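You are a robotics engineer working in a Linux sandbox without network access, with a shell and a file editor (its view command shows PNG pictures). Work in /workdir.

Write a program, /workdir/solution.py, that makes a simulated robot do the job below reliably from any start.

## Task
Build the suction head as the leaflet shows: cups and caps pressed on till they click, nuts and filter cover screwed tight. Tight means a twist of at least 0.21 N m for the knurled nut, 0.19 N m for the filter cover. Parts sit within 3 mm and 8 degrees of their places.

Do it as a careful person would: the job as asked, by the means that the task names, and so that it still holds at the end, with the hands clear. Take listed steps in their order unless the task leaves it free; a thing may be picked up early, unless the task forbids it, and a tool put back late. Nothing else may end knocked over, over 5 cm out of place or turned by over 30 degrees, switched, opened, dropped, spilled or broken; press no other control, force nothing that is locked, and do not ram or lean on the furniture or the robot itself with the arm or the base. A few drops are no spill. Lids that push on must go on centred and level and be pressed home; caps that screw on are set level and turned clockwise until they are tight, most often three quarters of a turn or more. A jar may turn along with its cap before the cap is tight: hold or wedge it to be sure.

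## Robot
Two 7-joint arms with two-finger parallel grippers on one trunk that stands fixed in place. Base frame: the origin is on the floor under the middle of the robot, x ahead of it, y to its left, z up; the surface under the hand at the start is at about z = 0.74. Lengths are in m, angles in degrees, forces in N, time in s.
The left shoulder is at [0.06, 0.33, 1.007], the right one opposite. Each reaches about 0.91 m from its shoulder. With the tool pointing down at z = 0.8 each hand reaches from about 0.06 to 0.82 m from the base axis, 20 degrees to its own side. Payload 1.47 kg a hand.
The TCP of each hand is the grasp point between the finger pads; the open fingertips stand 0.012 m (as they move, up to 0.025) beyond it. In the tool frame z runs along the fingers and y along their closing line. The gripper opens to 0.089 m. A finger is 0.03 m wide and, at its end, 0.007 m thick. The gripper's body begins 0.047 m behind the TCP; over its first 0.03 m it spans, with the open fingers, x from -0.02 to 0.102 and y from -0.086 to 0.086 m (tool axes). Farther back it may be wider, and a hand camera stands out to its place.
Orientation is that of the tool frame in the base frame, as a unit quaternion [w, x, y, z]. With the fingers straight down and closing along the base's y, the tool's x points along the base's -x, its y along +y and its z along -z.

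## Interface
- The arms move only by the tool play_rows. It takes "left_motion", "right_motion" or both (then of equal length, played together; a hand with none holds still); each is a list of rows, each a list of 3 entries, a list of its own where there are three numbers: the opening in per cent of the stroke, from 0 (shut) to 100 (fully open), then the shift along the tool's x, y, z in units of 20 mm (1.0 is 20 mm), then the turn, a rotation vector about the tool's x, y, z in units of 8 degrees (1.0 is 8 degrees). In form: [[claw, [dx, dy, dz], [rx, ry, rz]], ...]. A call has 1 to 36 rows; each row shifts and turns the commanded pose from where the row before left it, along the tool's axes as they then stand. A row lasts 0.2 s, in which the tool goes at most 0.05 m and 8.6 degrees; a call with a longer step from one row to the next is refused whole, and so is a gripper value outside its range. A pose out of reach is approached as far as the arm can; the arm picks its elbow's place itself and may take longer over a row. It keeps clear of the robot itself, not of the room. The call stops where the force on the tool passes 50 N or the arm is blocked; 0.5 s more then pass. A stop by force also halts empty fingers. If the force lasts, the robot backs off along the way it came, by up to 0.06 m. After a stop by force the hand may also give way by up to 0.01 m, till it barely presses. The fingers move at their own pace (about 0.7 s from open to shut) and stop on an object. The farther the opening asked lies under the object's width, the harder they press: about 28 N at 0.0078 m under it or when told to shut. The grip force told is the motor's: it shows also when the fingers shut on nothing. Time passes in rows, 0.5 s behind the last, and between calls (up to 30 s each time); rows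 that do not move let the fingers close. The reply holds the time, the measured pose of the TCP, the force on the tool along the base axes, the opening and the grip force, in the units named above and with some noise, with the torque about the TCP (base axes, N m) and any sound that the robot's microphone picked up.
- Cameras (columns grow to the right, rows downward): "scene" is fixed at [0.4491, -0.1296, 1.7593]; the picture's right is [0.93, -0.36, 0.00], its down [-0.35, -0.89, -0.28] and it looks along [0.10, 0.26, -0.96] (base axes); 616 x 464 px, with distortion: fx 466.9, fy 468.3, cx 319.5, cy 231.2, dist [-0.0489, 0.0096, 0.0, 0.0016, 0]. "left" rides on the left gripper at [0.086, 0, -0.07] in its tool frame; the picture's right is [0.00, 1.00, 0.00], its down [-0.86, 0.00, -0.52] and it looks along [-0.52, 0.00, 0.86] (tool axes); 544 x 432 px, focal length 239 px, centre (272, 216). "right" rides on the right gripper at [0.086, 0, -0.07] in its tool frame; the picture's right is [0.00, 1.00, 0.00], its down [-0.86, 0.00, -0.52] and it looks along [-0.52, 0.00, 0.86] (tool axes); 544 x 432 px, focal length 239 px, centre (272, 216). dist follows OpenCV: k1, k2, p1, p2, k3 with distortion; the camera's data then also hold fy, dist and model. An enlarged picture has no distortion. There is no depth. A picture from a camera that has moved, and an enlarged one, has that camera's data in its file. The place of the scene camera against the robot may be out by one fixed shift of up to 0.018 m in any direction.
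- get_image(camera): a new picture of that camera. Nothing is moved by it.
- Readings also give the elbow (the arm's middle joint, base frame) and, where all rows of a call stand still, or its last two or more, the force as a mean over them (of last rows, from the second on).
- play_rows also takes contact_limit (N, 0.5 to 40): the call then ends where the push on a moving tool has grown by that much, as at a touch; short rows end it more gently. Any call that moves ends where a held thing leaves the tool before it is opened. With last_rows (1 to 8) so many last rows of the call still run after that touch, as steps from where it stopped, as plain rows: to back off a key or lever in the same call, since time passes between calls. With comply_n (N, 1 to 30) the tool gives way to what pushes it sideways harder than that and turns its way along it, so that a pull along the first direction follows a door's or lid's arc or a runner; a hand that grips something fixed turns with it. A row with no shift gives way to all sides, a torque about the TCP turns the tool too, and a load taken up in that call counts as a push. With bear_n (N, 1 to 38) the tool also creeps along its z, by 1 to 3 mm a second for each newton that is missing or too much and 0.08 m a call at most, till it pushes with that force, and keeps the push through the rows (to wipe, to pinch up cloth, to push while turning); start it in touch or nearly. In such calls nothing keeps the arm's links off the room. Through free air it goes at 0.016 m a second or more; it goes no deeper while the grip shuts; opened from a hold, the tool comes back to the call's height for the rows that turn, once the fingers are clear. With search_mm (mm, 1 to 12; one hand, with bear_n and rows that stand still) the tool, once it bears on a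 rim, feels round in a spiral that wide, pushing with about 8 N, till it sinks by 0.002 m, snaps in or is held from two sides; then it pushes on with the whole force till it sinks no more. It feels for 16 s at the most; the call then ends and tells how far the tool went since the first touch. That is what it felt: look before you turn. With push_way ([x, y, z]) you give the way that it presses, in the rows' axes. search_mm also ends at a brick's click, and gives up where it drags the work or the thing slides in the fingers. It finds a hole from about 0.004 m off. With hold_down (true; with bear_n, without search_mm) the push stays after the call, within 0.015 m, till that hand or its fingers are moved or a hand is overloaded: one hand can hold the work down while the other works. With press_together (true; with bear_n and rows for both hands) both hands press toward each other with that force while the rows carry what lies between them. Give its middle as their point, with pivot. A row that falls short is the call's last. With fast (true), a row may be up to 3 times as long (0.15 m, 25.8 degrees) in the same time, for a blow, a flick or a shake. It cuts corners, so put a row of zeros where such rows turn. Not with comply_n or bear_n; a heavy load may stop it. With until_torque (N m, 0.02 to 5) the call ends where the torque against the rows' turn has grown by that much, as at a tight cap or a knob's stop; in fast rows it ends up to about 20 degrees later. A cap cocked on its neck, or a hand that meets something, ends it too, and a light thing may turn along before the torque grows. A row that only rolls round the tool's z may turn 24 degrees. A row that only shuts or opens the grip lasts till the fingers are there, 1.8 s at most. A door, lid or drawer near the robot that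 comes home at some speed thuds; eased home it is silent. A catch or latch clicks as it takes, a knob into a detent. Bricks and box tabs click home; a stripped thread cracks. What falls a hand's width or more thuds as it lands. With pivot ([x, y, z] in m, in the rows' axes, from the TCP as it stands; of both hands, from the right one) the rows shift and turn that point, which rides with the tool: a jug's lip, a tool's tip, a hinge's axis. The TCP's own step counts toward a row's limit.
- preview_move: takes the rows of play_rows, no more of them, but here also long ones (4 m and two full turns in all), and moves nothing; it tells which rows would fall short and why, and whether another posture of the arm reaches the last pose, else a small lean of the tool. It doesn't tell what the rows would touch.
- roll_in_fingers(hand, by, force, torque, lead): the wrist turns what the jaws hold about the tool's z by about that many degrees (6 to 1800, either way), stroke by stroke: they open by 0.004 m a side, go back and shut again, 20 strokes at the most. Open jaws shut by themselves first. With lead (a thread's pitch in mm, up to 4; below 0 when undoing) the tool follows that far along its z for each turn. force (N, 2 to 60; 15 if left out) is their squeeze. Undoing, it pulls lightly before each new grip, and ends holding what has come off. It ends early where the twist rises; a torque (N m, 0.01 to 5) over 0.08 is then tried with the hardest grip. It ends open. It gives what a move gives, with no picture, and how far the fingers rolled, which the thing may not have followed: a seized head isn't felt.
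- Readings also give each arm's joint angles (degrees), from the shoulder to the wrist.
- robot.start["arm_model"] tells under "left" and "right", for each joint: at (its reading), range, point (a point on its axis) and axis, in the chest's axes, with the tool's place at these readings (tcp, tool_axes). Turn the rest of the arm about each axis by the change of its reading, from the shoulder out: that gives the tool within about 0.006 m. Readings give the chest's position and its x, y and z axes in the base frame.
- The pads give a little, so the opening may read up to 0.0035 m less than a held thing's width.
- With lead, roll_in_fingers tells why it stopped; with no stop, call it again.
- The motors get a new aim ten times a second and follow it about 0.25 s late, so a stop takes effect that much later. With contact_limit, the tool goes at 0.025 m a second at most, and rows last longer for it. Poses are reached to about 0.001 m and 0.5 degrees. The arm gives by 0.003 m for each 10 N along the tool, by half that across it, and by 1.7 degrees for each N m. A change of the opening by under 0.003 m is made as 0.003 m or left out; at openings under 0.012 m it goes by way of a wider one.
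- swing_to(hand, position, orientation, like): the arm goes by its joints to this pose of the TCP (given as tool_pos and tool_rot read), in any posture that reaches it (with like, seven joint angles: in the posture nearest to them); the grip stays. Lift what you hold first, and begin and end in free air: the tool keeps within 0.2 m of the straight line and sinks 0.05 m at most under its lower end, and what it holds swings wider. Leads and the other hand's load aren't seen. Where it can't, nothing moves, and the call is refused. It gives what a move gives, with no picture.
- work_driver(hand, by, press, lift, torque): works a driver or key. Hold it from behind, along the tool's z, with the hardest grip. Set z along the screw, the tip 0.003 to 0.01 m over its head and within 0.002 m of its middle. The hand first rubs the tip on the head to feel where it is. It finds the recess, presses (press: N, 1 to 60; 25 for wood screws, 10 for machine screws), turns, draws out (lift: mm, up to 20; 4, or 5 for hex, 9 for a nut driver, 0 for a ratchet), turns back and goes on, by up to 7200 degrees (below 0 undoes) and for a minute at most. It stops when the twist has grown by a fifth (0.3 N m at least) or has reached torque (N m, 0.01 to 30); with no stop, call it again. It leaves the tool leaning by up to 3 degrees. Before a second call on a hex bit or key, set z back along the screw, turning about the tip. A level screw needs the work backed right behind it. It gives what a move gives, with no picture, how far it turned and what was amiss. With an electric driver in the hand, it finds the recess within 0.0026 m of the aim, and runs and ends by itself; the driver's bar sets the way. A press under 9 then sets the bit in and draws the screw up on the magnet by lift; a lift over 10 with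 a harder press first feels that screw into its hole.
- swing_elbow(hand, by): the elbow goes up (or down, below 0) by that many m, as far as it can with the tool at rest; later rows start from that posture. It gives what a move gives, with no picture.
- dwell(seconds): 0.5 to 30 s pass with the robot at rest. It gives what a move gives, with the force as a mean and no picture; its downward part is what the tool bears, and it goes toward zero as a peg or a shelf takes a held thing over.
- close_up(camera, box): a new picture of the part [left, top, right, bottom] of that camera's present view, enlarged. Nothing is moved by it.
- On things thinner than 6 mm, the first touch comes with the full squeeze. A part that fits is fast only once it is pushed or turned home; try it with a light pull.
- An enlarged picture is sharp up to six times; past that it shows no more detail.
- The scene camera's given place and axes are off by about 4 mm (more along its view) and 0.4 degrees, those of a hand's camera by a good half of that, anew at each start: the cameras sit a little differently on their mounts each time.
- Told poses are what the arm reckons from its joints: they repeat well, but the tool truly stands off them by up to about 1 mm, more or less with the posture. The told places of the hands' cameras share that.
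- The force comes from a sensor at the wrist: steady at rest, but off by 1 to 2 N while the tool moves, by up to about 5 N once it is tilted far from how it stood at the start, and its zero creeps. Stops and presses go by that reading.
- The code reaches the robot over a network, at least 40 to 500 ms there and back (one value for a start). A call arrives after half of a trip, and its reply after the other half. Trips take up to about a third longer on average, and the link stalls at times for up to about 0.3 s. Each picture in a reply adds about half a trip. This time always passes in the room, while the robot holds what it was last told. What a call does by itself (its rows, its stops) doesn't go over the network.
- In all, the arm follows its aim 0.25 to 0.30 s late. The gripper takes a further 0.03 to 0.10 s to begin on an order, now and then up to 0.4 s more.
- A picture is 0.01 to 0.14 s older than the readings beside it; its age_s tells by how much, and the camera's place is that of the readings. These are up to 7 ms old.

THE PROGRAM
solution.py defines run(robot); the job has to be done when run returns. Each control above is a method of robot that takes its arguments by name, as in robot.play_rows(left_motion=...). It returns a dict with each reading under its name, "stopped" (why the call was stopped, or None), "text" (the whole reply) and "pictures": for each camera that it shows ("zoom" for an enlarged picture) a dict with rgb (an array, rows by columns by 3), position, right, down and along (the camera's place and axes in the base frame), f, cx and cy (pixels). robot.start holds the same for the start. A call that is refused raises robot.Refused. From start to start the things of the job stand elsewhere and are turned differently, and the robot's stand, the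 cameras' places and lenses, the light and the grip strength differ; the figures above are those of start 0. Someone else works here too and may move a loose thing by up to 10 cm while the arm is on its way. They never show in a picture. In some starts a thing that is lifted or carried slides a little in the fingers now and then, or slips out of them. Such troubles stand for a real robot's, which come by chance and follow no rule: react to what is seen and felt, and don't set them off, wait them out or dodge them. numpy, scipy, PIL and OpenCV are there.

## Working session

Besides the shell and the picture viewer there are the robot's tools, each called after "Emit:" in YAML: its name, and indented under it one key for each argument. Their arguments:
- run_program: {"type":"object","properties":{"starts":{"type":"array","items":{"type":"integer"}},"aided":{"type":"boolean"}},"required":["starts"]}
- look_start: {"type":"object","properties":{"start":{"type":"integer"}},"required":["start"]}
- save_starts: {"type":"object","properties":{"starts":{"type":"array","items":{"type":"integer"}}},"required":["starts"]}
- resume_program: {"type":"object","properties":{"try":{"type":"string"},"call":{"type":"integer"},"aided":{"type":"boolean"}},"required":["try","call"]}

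Start 0 reads:
time_s: 0.0
left_tool_pos: [0.4131, 0.2084, 1.0629]
left_tool_rot: [0.0, 0.0, 1.0, 0.0]
left_ft_force: [0.0, 0.0, 0.0]
left_torque: [0.0, 0.0, 0.0]
left_finger_gap: 0.0888
left_finger_force: 0.1
left_joint angles: [84.3, -35.9, -48.4, 120.2, -26.2, 85.9, -136.0]
left_elbow: [0.0849, 0.4769, 1.2653]
right_tool_pos: [0.4475, -0.1184, 1.0409]
right_tool_rot: [0.0, 0.0, 1.0, 0.0]
right_ft_force: [0.0, 0.0, 0.0]
right_torque: [0.0, 0.0, 0.0]
right_finger_gap: 0.0888
right_finger_force: 0.1
right_joint angles: [41.6, -7.5, -12.1, 112.8, -1.6, 74.5, -150.0]
right_elbow: [0.0771, -0.3299, 1.304]
chest position: [-0.0, -0.0001, 1.0071]
chest axes: [[1.0, -0.0002, 0.0], [0.0002, 1.0, 0.0], [0.0, 0.0, 1.0]]
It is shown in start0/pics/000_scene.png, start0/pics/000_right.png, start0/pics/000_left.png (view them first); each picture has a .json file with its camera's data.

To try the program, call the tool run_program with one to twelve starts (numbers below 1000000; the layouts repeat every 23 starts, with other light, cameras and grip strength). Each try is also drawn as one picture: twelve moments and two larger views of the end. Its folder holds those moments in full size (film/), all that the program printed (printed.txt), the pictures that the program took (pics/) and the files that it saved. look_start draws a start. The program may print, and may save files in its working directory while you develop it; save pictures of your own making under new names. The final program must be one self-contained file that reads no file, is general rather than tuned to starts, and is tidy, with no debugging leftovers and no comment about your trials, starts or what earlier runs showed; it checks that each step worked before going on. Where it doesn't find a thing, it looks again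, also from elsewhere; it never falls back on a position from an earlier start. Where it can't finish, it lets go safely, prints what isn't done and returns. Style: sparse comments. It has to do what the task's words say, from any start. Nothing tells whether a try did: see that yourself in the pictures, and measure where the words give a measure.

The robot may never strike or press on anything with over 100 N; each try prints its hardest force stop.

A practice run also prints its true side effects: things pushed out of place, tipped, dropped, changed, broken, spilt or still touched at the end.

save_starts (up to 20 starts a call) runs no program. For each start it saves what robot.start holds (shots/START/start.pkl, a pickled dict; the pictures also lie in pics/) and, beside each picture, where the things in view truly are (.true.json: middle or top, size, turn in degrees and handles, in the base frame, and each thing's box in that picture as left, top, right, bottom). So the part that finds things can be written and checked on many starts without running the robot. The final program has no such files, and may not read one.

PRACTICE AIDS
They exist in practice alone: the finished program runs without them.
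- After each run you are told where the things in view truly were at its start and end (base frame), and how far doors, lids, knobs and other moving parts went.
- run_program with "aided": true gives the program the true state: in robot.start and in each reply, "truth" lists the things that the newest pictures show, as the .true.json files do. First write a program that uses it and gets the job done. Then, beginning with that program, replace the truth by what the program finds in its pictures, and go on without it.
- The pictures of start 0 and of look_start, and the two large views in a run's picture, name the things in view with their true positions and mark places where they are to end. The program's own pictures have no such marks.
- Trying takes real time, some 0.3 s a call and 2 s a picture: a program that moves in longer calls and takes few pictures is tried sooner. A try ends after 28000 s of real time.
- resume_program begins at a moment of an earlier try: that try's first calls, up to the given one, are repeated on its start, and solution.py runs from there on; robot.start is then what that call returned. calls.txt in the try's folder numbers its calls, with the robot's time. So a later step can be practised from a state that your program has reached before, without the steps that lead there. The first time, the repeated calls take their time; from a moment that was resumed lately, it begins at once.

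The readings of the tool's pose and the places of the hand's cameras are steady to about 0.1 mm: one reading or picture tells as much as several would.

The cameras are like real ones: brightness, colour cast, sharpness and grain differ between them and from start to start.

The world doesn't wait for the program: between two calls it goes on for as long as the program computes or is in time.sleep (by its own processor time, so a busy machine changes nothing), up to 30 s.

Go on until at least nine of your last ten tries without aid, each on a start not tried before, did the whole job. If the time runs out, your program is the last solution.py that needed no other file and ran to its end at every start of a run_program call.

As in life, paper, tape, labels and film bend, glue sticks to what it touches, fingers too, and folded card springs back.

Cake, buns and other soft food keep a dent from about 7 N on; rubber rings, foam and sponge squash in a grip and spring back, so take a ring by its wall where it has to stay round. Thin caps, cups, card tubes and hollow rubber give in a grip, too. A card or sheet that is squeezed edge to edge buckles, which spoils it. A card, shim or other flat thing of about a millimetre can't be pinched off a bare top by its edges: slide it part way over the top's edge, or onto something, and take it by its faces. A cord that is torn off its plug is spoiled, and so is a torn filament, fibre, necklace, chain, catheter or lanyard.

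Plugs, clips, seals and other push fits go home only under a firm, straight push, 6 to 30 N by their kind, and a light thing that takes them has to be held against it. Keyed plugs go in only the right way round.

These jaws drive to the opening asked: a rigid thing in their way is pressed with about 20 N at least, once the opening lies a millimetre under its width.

```bash
cd /workdir; ls -laR . | head -50; cat start0/pics/*.json; nproc; free -g; python3 -V; pip list 2>/dev/null
```

```text
.:
total 16
drwxr-xr-x  4 agent agent 4096 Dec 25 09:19 .
drwxr-xr-x 22 root  root  4096 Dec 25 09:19 ..
drwxr-xr-x  2 agent agent 4096 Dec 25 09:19 pics
drwxr-xr-x  3 agent agent 4096 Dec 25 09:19 start0

./pics:
total 8
drwxr-xr-x 2 agent agent 4096 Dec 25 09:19 .
drwxr-xr-x 4 agent agent 4096 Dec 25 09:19 ..

./start0:
total 12
drwxr-xr-x 3 agent agent 4096 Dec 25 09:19 .
drwxr-xr-x 4 agent agent 4096 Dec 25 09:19 ..
drwxr-xr-x 2 agent agent 4096 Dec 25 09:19 pics

./start0/pics:
total 1072
drwxr-xr-x 2 agent agent   4096 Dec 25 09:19 .
drwxr-xr-x 3 agent agent   4096 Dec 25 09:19 ..
-rw-r--r-- 1 agent agent    194 Jan  1  1970 000_left.json
-rw-r--r-- 1 agent agent 323656 Jan  1  1970 000_left.png
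-rw-r--r-- 1 agent agent    195 Jan  1  1970 000_right.json
-rw-r--r-- 1 agent agent 314786 Jan  1  1970 000_right.png
-rw-r--r-- 1 agent agent    274 Jan  1  1970 000_scene.json
-rw-r--r-- 1 agent agent 431677 Jan  1  1970 000_scene.png
{"position": [0.3268, 0.2084, 1.1338], "right": [-0.0002, 1.0, 0.0016], "down": [0.855, -0.0007, 0.5185], "along": [0.5185, 0.0013, -0.855], "f": 238.8, "cx": 272.0, "cy": 216.0, "age_s": 0.083}{"position": [0.3616, -0.118, 1.1116], "right": [0.0013, 1.0, 0.0012], "down": [0.8554, -0.0017, 0.5181], "along": [0.5181, 0.0004, -0.8554], "f": 238.8, "cx": 272.0, "cy": 216.0, "age_s": 0.079}{"position": [0.4491, -0.1296, 1.7593], "right": [0.9325, -0.3611, 0.0], "down": [-0.3462, -0.8941, -0.2841], "along": [0.1026, 0.2649, -0.9588], "f": 466.9, "cx": 319.5, "cy": 231.2, "fy": 468.3, "dist": [-0.0489, 0.0096, 0.0, 0.0016, 0], "model": "radial", "age_s": 0.086}2
               total        used        free      shared  buff/cache   available
Mem:               3           0           3           0           0           3
Swap:              0           0           0
Python 3.13.15
```

View /workdir/start0/pics/000_scene.png

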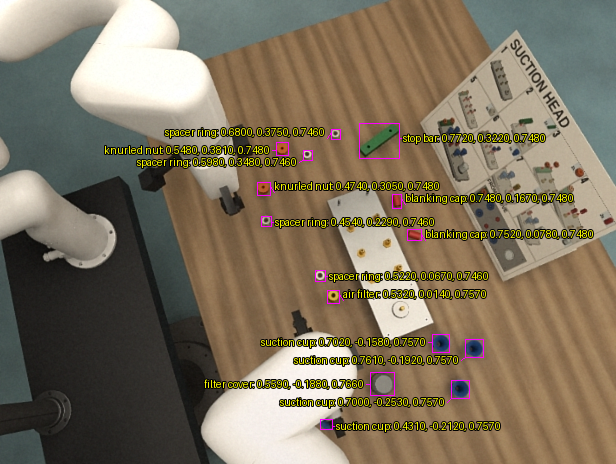

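View /workdir/start0/pics/000_right.png

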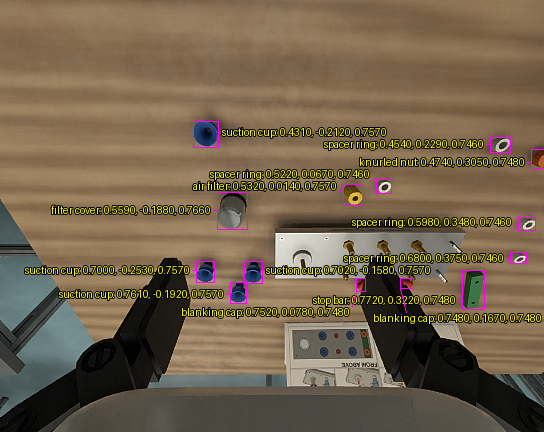

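View /workdir/start0/pics/000_left.png

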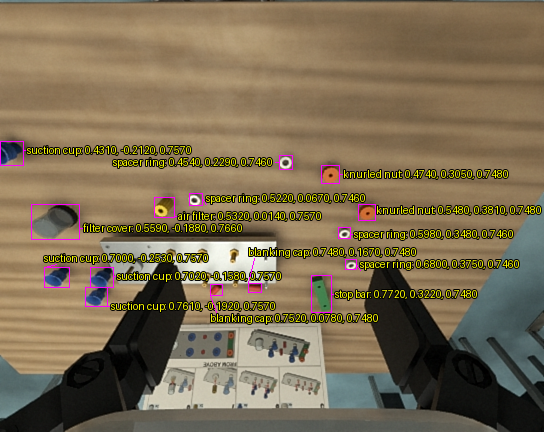

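Emit:
save_starts:
  starts: [0,1,2,3,4,5,6,7,8,9,10,11,12,13,14,15,16,17,18,19]

```text
shots/0: start.pkl, pics/000_scene.true.json, pics/000_right.true.json, pics/000_left.true.json
shots/1: start.pkl, pics/000_scene.true.json, pics/000_right.true.json, pics/000_left.true.json
shots/2: start.pkl, pics/000_scene.true.json, pics/000_right.true.json, pics/000_left.true.json
shots/3: start.pkl, pics/000_scene.true.json, pics/000_right.true.json, pics/000_left.true.json
shots/4: start.pkl, pics/000_scene.true.json, pics/000_right.true.json, pics/000_left.true.json
shots/5: start.pkl, pics/000_scene.true.json, pics/000_right.true.json, pics/000_left.true.json
shots/6: start.pkl, pics/000_scene.true.json, pics/000_right.true.json, pics/000_left.true.json
shots/7: start.pkl, pics/000_scene.true.json, pics/000_right.true.json, pics/000_left.true.json
shots/8: start.pkl, pics/000_scene.true.json, pics/000_right.true.json, pics/000_left.true.json
shots/9: start.pkl, pics/000_scene.true.json, pics/000_right.true.json, pics/000_left.true.json
shots/10: start.pkl, pics/000_scene.true.json, pics/000_right.true.json, pics/000_left.true.json
shots/11: start.pkl, pics/000_scene.true.json, pics/000_right.true.json, pics/000_left.true.json
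shots/12: start.pkl, pics/000_scene.true.json, pics/000_right.true.json, pics/000_left.true.json
shots/13: start.pkl, pics/000_scene.true.json, pics/000_right.true.json, pics/000_left.true.json
shots/14: start.pkl, pics/000_scene.true.json, pics/000_right.true.json, pics/000_left.true.json
shots/15: start.pkl, pics/000_scene.true.json, pics/000_right.true.json, pics/000_left.true.json
shots/16: start.pkl, pics/000_scene.true.json, pics/000_right.true.json, pics/000_left.true.json
shots/17: start.pkl, pics/000_scene.true.json, pics/000_right.true.json, pics/000_left.true.json
shots/18: start.pkl, pics/000_scene.true.json, pics/000_right.true.json, pics/000_left.true.json
shots/19: start.pkl, pics/000_scene.true.json, pics/000_right.true.json, pics/000_left.true.json
```

```bash
cd /workdir; ls -R shots | head -30; cat shots/0/pics/*scene*.true.json; python3 -c "
import pickle
s=pickle.load(open('shots/0/start.pkl','rb'))
for k,v in s.items():
    if k!='pictures': print(k,repr(v))
for k,v in s['pictures'].items(): print(k,{a:(b if a!='rgb' else b.shape) for a,b in v.items()})
import cv2,scipy,numpy;print(cv2.__version__,scipy.__version__,numpy.__version__)
"
```

```text
shots:
0
1
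10
11
12
13
14
15
16
17
18
19
2
3
4
5
6
7
8
9

shots/0:
pics
start.pkl

shots/0/pics:
000_left.json
000_left.png
000_left.true.json
{"time_s": 0.0, "things": [{"name": "spacer ring", "centre": [0.68, 0.375, 0.746], "size": [0.02, 0.02, 0.012], "yaw": -156.0, "tilt": 0, "foot_top_z": [0.74, 0.752], "box": [331, 129, 340, 139]}, {"name": "spacer ring", "centre": [0.522, 0.067, 0.746], "size": [0.02, 0.02, 0.012], "yaw": 0.0, "tilt": 0, "foot_top_z": [0.74, 0.752], "box": [315, 270, 325, 281]}, {"name": "spacer ring", "centre": [0.598, 0.348, 0.746], "size": [0.02, 0.02, 0.012], "yaw": 52.0, "tilt": 0, "foot_top_z": [0.74, 0.752], "box": [303, 150, 312, 160]}, {"name": "spacer ring", "centre": [0.454, 0.229, 0.746], "size": [0.02, 0.02, 0.012], "yaw": -74.0, "tilt": 0, "foot_top_z": [0.74, 0.752], "box": [261, 216, 271, 226]}, {"name": "stop bar", "centre": [0.772, 0.322, 0.748], "size": [0.024, 0.106, 0.016], "yaw": -73.0, "tilt": 0, "foot_top_z": [0.74, 0.756], "box": [359, 123, 399, 158]}, {"name": "air filter", "centre": [0.532, 0.014, 0.757], "size": [0.023, 0.023, 0.034], "yaw": -126.0, "tilt": 0, "foot_top_z": [0.74, 0.774], "box": [327, 290, 339, 303]}, {"name": "suction cup", "centre": [0.761, -0.192, 0.757], "size": [0.034, 0.032, 0.034], "yaw": -7.0, "tilt": 0, "foot_top_z": [0.74, 0.774], "box": [465, 339, 483, 357]}, {"name": "suction cup", "centre": [0.431, -0.212, 0.757], "size": [0.034, 0.032, 0.034], "yaw": -97.0, "tilt": 0, "foot_top_z": [0.74, 0.774], "box": [320, 419, 332, 429]}, {"name": "suction cup", "centre": [0.7, -0.253, 0.757], "size": [0.034, 0.032, 0.034], "yaw": -95.0, "tilt": 0, "foot_top_z": [0.74, 0.774], "box": [451, 380, 469, 398]}, {"name": "suction cup", "centre": [0.702, -0.158, 0.757], "size": [0.034, 0.032, 0.034], "yaw": -28.0, "tilt":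 0, "foot_top_z": [0.74, 0.774], "box": [432, 334, 449, 352]}, {"name": "blanking cap", "centre": [0.752, 0.078, 0.748], "size": [0.017, 0.017, 0.027], "yaw": 141.0, "tilt": 90, "foot_top_z": [0.74, 0.757], "box": [407, 229, 421, 240]}, {"name": "knurled nut", "centre": [0.474, 0.305, 0.748], "size": [0.028, 0.028, 0.017], "yaw": 139.0, "tilt": 0, "foot_top_z": [0.74, 0.757], "box": [257, 182, 270, 195]}, {"name": "blanking cap", "centre": [0.748, 0.167, 0.748], "size": [0.017, 0.017, 0.027], "yaw": 80.0, "tilt": 90, "foot_top_z": [0.74, 0.757], "box": [392, 194, 401, 208]}, {"name": "knurled nut", "centre": [0.548, 0.381, 0.748], "size": [0.028, 0.028, 0.017], "yaw": 133.0, "tilt": 0, "foot_top_z": [0.74, 0.757], "box": [276, 142, 288, 155]}, {"name": "filter cover", "centre": [0.559, -0.188, 0.766], "size": [0.046, 0.046, 0.053], "yaw": -22.0, "tilt": 0, "foot_top_z": [0.74, 0.793], "box": [370, 372, 394, 395]}]}stopped None
text 'time_s: 0.0\nleft_tool_pos: [0.4131, 0.2084, 1.0629]\nleft_tool_rot: [0.0, 0.0, 1.0, 0.0]\nleft_ft_force: [0.0, 0.0, 0.0]\nleft_torque: [0.0, 0.0, 0.0]\nleft_finger_gap: 0.0888\nleft_finger_force: 0.1\nleft_joint angles: [84.3, -35.9, -48.4, 120.2, -26.2, 85.9, -136.0]\nleft_elbow: [0.0849, 0.4769, 1.2653]\nright_tool_pos: [0.4475, -0.1184, 1.0409]\nright_tool_rot: [0.0, 0.0, 1.0, 0.0]\nright_ft_force: [0.0, 0.0, 0.0]\nright_torque: [0.0, 0.0, 0.0]\nright_finger_gap: 0.0888\nright_finger_force: 0.1\nright_joint angles: [41.6, -7.5, -12.1, 112.8, -1.6, 74.5, -150.0]\nright_elbow: [0.0771, -0.3299, 1.304]\nchest position: [-0.0, -0.0001, 1.0071]\nchest axes: [[1.0, -0.0002, 0.0], [0.0002, 1.0, 0.0], [0.0, 0.0, 1.0]]'
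time_s 0.0
left_tool_pos [0.4131, 0.2084, 1.0629]
left_tool_rot [0.0, 0.0, 1.0, 0.0]
left_ft_force [0.0, 0.0, 0.0]
left_torque [0.0, 0.0, 0.0]
left_finger_gap 0.0888
left_finger_force 0.1
left_joint angles [84.3, -35.9, -48.4, 120.2, -26.2, 85.9, -136.0]
left_elbow [0.0849, 0.4769, 1.2653]
right_tool_pos [0.4475, -0.1184, 1.0409]
right_tool_rot [0.0, 0.0, 1.0, 0.0]
right_ft_force [0.0, 0.0, 0.0]
right_torque [0.0, 0.0, 0.0]
right_finger_gap 0.0888
right_finger_force 0.1
right_joint angles [41.6, -7.5, -12.1, 112.8, -1.6, 74.5, -150.0]
right_elbow [0.0771, -0.3299, 1.304]
chest position [-0.0, -0.0001, 1.0071]
chest axes [[1.0, -0.0002, 0.0], [0.0002, 1.0, 0.0], [0.0, 0.0, 1.0]]
arm_model {'left': {'at': [84.31, -35.94, -48.43, 120.22, -26.17, 85.94, -136.04], 'range': [[-175.0, 175.0], [-116.0, 118.0], [-175.0, 175.0], [-3.0, 181.0], [-175.0, 175.0], [-95.0, 178.0], [-175.0, 175.0]], 'point': [[0.06, 0.33, 0.0], [0.06, 0.33, 0.0], [0.043, 0.5011, 0.2372], [0.0848, 0.4769, 0.2577], [0.3582, 0.2612, 0.3028], [0.3582, 0.2612, 0.3028], [0.413, 0.2085, 0.2058]], 'axis': [[0.0, 0.0, -1.0], [0.9951, 0.0991, 0.0], [0.0582, -0.584, -0.8096], [0.6002, 0.6685, -0.4391], [-0.7186, 0.6918, 0.071], [0.6936, 0.7204, 0.0009], [-0.0005, -0.0008, 1.0]], 'slides': [False, False, False, False, False, False, False], 'tcp': [0.4131, 0.2086, 0.056], 'tool_axes': [[-1.0, -0.0008, -0.0005], [-0.0008, 1.0, 0.0008], [0.0005, 0.0008, -1.0]]}, 'right': {'at': [41.62, -7.48, -12.15, 112.77, -1.63, 74.55, -149.96], 'range': [[-175.0, 175.0], [-116.0, 118.0], [-175.0, 175.0], [-3.0, 181.0], [-175.0, 175.0], [-95.0, 178.0], [-175.0, 175.0]], 'point': [[0.06, -0.33, 0.0], [0.06, -0.33, 0.0], [0.0315, -0.3553, 0.2905], [0.0769, -0.3298, 0.2972], [0.3817, -0.1563, 0.2806], [0.3817, -0.1563, 0.2806], [0.4475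, -0.1183, 0.1836]], 'axis': [[0.0, 0.0, 1.0], [-0.6642, 0.7475, 0.0], [-0.0973, -0.0865, 0.9915], [-0.4934, 0.8694, 0.0274], [0.8347, 0.4821, -0.2663], [-0.5002, 0.8659, 0.0], [0.0001, 0.0, -1.0]], 'slides': [False, False, False, False, False, False, False], 'tcp': [0.4475, -0.1183, 0.0338], 'tool_axes': [[-1.0, 0.0005, -0.0001], [0.0005, 1.0, 0.0], [0.0001, 0.0, -1.0]]}}
scene {'position': array([ 0.4491, -0.1296,  1.7593]), 'right': array([ 0.9325, -0.3611,  0.    ]), 'down': array([-0.3462, -0.8941, -0.2841]), 'along': array([ 0.1026,  0.2649, -0.9588]), 'f': 466.9, 'cx': 319.5, 'cy': 231.2, 'fy': 468.3, 'dist': array([-0.0489,  0.0096,  0.    ,  0.0016,  0.    ]), 'model': 'radial', 'age_s': 0.086, 'rgb': (464, 616, 3)}
right {'position': array([ 0.3616, -0.118 ,  1.1116]), 'right': array([0.0013, 1.    , 0.0012]), 'down': array([ 0.8554, -0.0017,  0.5181]), 'along': array([ 5.181e-01,  4.000e-04, -8.554e-01]), 'f': 238.8, 'cx': 272.0, 'cy': 216.0, 'age_s': 0.079, 'rgb': (432, 544, 3)}
left {'position': array([0.3268, 0.2084, 1.1338]), 'right': array([-2.0e-04,  1.0e+00,  1.6e-03]), 'down': array([ 8.550e-01, -7.000e-04,  5.185e-01]), 'along': array([ 0.5185,  0.0013, -0.855 ]), 'f': 238.8, 'cx': 272.0, 'cy': 216.0, 'age_s': 0.083, 'rgb': (432, 544, 3)}
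4.12.0 1.16.1 2.3.5
```

Emit:
save_starts:
  starts: [20,21,22,23,24,25,26,27,28,29,30,31,32,33,34,35,36,37,38,39]

```text
shots/20: start.pkl, pics/000_scene.true.json, pics/000_right.true.json, pics/000_left.true.json
shots/21: start.pkl, pics/000_scene.true.json, pics/000_right.true.json, pics/000_left.true.json
shots/22: start.pkl, pics/000_scene.true.json, pics/000_right.true.json, pics/000_left.true.json
shots/23: start.pkl, pics/000_scene.true.json, pics/000_right.true.json, pics/000_left.true.json
shots/24: start.pkl, pics/000_scene.true.json, pics/000_right.true.json, pics/000_left.true.json
shots/25: start.pkl, pics/000_scene.true.json, pics/000_right.true.json, pics/000_left.true.json
shots/26: start.pkl, pics/000_scene.true.json, pics/000_right.true.json, pics/000_left.true.json
shots/27: start.pkl, pics/000_scene.true.json, pics/000_right.true.json, pics/000_left.true.json
shots/28: start.pkl, pics/000_scene.true.json, pics/000_right.true.json, pics/000_left.true.json
shots/29: start.pkl, pics/000_scene.true.json, pics/000_right.true.json, pics/000_left.true.json
shots/30: start.pkl, pics/000_scene.true.json, pics/000_right.true.json, pics/000_left.true.json
shots/31: start.pkl, pics/000_scene.true.json, pics/000_right.true.json, pics/000_left.true.json
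shots/32: start.pkl, pics/000_scene.true.json, pics/000_right.true.json, pics/000_left.true.json
shots/33: start.pkl, pics/000_scene.true.json, pics/000_right.true.json, pics/000_left.true.json
shots/34: start.pkl, pics/000_scene.true.json, pics/000_right.true.json, pics/000_left.true.json
shots/35: start.pkl, pics/000_scene.true.json, pics/000_right.true.json, pics/000_left.true.json
shots/36: start.pkl, pics/000_scene.true.json, pics/000_right.true.json, pics/000_left.true.json
shots/37: start.pkl, pics/000_scene.true.json, pics/000_right.true.json, pics/000_left.true.json
shots/38: start.pkl, pics/000_scene.true.json, pics/000_right.true.json, pics/000_left.true.json
shots/39: start.pkl, pics/000_scene.true.json, pics/000_right.true.json, pics/000_left.true.json
```

```bash
cd /workdir; mkdir -p view; cat > mont.py <<'E'
import pickle,sys,numpy as np,cv2
def mont(ims,cols,scale=1):
    h=max(i.shape[0] for i in ims);w=max(i.shape[1] for i in ims)
    rows=(len(ims)+cols-1)//cols
    M=np.zeros((rows*h,cols*w,3),np.uint8)
    for k,i in enumerate(ims):
        M[k//cols*h:k//cols*h+i.shape[0],k%cols*w:k%cols*w+i.shape[1]]=i
    return cv2.resize(M,None,fx=scale,fy=scale,interpolation=cv2.INTER_AREA if scale<1 else cv2.INTER_CUBIC)
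def save(n,rgb): cv2.imwrite(n,np.ascontiguousarray(rgb[...,::-1]))
def start(k): return pickle.load(open(f'/workdir/shots/{k}/start.pkl','rb'))
E
python3 -c "
from mont import *
for j in range(2):
    save(f'view/sc{j}.png',mont([start(k)['pictures']['scene']['rgb'] for k in range(j*12,j*12+12)],4,0.8))
"
cat > solution.py <<'E'
import numpy as np
def run(robot):
    r=robot.close_up(camera='scene',box=[415,25,616,285]); print(r['text'])
    for b in ([430,30,550,140],[490,100,616,230],[415,100,540,220],[450,170,570,285],[320,170,440,340]):
        r=robot.close_up(camera='scene',box=b); print(r['text'], {k:v for k,v in r['pictures']['zoom'].items() if k!='rgb'}, r['pictures']['zoom']['rgb'].shape)
    r=robot.close_up(camera='right',box=[270,210,470,310]); print(r['text'])
    r=robot.close_up(camera='left',box=[140,320,340,420]); print(r['text'])
E
```

```text
(no output)
```

Emit:
run_program:
  starts: [0]
  aided: true

```text
start 0: the program ran to its end; ended at 3 s after 8 calls; force stops 0; side effects: none; picture: runs/003_start0/film.png
truly, at the start (base frame, m): spacer ring middle [0.68, 0.375, 0.746], turned -156.0 degrees; spacer ring middle [0.522, 0.067, 0.746], turned 0.0 degrees; spacer ring middle [0.598, 0.348, 0.746], turned 52.0 degrees; spacer ring middle [0.454, 0.229, 0.746], turned -74.0 degrees; stop bar middle [0.772, 0.322, 0.748], turned -73.0 degrees; air filter middle [0.532, 0.014, 0.757], turned -126.0 degrees; suction cup middle [0.761, -0.192, 0.757], turned -7.0 degrees; suction cup middle [0.431, -0.212, 0.757], turned -97.0 degrees; suction cup middle [0.7, -0.253, 0.757], turned -95.0 degrees; suction cup middle [0.702, -0.158, 0.757], turned -28.0 degrees; blanking cap middle [0.752, 0.078, 0.748], turned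 141.0 degrees; knurled nut middle [0.474, 0.305, 0.748], turned 139.0 degrees; blanking cap middle [0.748, 0.167, 0.748], turned 80.0 degrees; knurled nut middle [0.548, 0.381, 0.748], turned 133.0 degrees; filter cover middle [0.559, -0.188, 0.766], turned -22.0 degrees
truly, at the end (base frame, m): spacer ring middle [0.68, 0.375, 0.746], turned -156.0 degrees; spacer ring middle [0.522, 0.067, 0.746], turned 0.0 degrees; spacer ring middle [0.598, 0.348, 0.746], turned 52.0 degrees; spacer ring middle [0.454, 0.229, 0.746], turned -74.0 degrees; stop bar middle [0.772, 0.322, 0.748], turned -73.0 degrees; air filter middle [0.532, 0.014, 0.757], turned -126.0 degrees; suction cup middle [0.761, -0.192, 0.757], turned -7.0 degrees; suction cup middle [0.431, -0.212, 0.757], turned -97.0 degrees; suction cup middle [0.7, -0.253, 0.757], turned -95.0 degrees; suction cup middle [0.702, -0.158, 0.757], turned -28.0 degrees; blanking cap middle [0.752, 0.078, 0.748], turned 141.0 degrees; knurled nut middle [0.474, 0.305, 0.748], turned 139.0 degrees; blanking cap middle [0.748, 0.167, 0.748], turned 80.0 degrees; knurled nut middle [0.548, 0.381, 0.748], turned 133.0 degrees; filter cover middle [0.559, -0.188, 0.766], turned -22.0 degrees
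1.74 times; it has an f, cx and cy of its own
4.09 times; it has an f, cx and cy of its own {'position': array([ 0.4491, -0.1296,  1.7593]), 'right': array([ 0.9325, -0.3611,  0.    ]), 'down': array([-0.3462, -0.8941, -0.2841]), 'along': array([ 0.1026,  0.2649, -0.9588]), 'f': 1907.4, 'cx': -397.4, 'cy': 834.7, 'age_s': 0.071} (462, 616, 3)
3.49 times; it has an f, cx and cy of its own {'position': array([ 0.4491, -0.1296,  1.7593]), 'right': array([ 0.9325, -0.3611,  0.    ]), 'down': array([-0.3462, -0.8941, -0.2841]), 'along': array([ 0.1026,  0.2649, -0.9588]), 'f': 1631.3, 'cx': -519.1, 'cy': 466.2, 'age_s': 0.09} (462, 616, 3)
3.81 times; it has an f, cx and cy of its own {'position': array([ 0.4491, -0.1296,  1.7593]), 'right': array([ 0.9325, -0.3611,  0.    ]), 'down': array([-0.3462, -0.8941, -0.2841]), 'along': array([ 0.1026,  0.2649, -0.9588]), 'f': 1778.7, 'cx': -299.1, 'cy': 504.7, 'age_s': 0.092} (462, 616, 3)
3.98 times; it has an f, cx and cy of its own {'position': array([ 0.4491, -0.1296,  1.7593]), 'right': array([ 0.9325, -0.3611,  0.    ]), 'down': array([-0.3462, -0.8941, -0.2841]), 'along': array([ 0.1026,  0.2649, -0.9588]), 'f': 1858.7, 'cx': -457.1, 'cy': 245.8, 'age_s': 0.077} (462, 616, 3)
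2.71 times; it has an f, cx and cy of its own {'position': array([ 0.4491, -0.1296,  1.7593]), 'right': array([ 0.9325, -0.3611,  0.    ]), 'down': array([-0.3462, -0.8941, -0.2841]), 'along': array([ 0.1026,  0.2649, -0.9588]), 'f': 1267.0, 'cx': 143.2, 'cy': 166.1, 'age_s': 0.092} (462, 616, 3)
2.72 times; it has an f, cx and cy of its own
2.72 times; it has an f, cx and cy of its own
```

```bash
cd /workdir; ls -R runs/003_start0; cat runs/003_start0/calls.txt; python3 -c "
from mont import *
import glob
fs=sorted(glob.glob('runs/003_start0/pics/*zoom*.png'))
save('view/z.png',mont([cv2.imread(f)[...,::-1] for f in fs[:6]],3))
"
```

```text
runs/003_start0:
calls.txt
film
film.png
pics
printed.txt
solution.py

runs/003_start0/film:
00_0s.png
01_0s.png
02_0s.png
03_0s.png
04_0s.png
05_0s.png
06_3s.png
07_3s.png
08_3s.png
09_3s.png
10_3s.png
11_3s.png

runs/003_start0/pics:
000_left.json
000_left.png
000_right.json
000_right.png
000_scene.json
000_scene.png
001_zoom.json
001_zoom.png
002_zoom.json
002_zoom.png
003_zoom.json
003_zoom.png
004_zoom.json
004_zoom.png
005_zoom.json
005_zoom.png
006_zoom.json
006_zoom.png
007_zoom.json
007_zoom.png
008_zoom.json
008_zoom.png
1 0.2 s close_up
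2 0.5 s close_up
3 0.8 s close_up
4 1.2 s close_up
5 1.6 s close_up
6 2.0 s close_up
7 2.3 s close_up
8 2.7 s close_up
```

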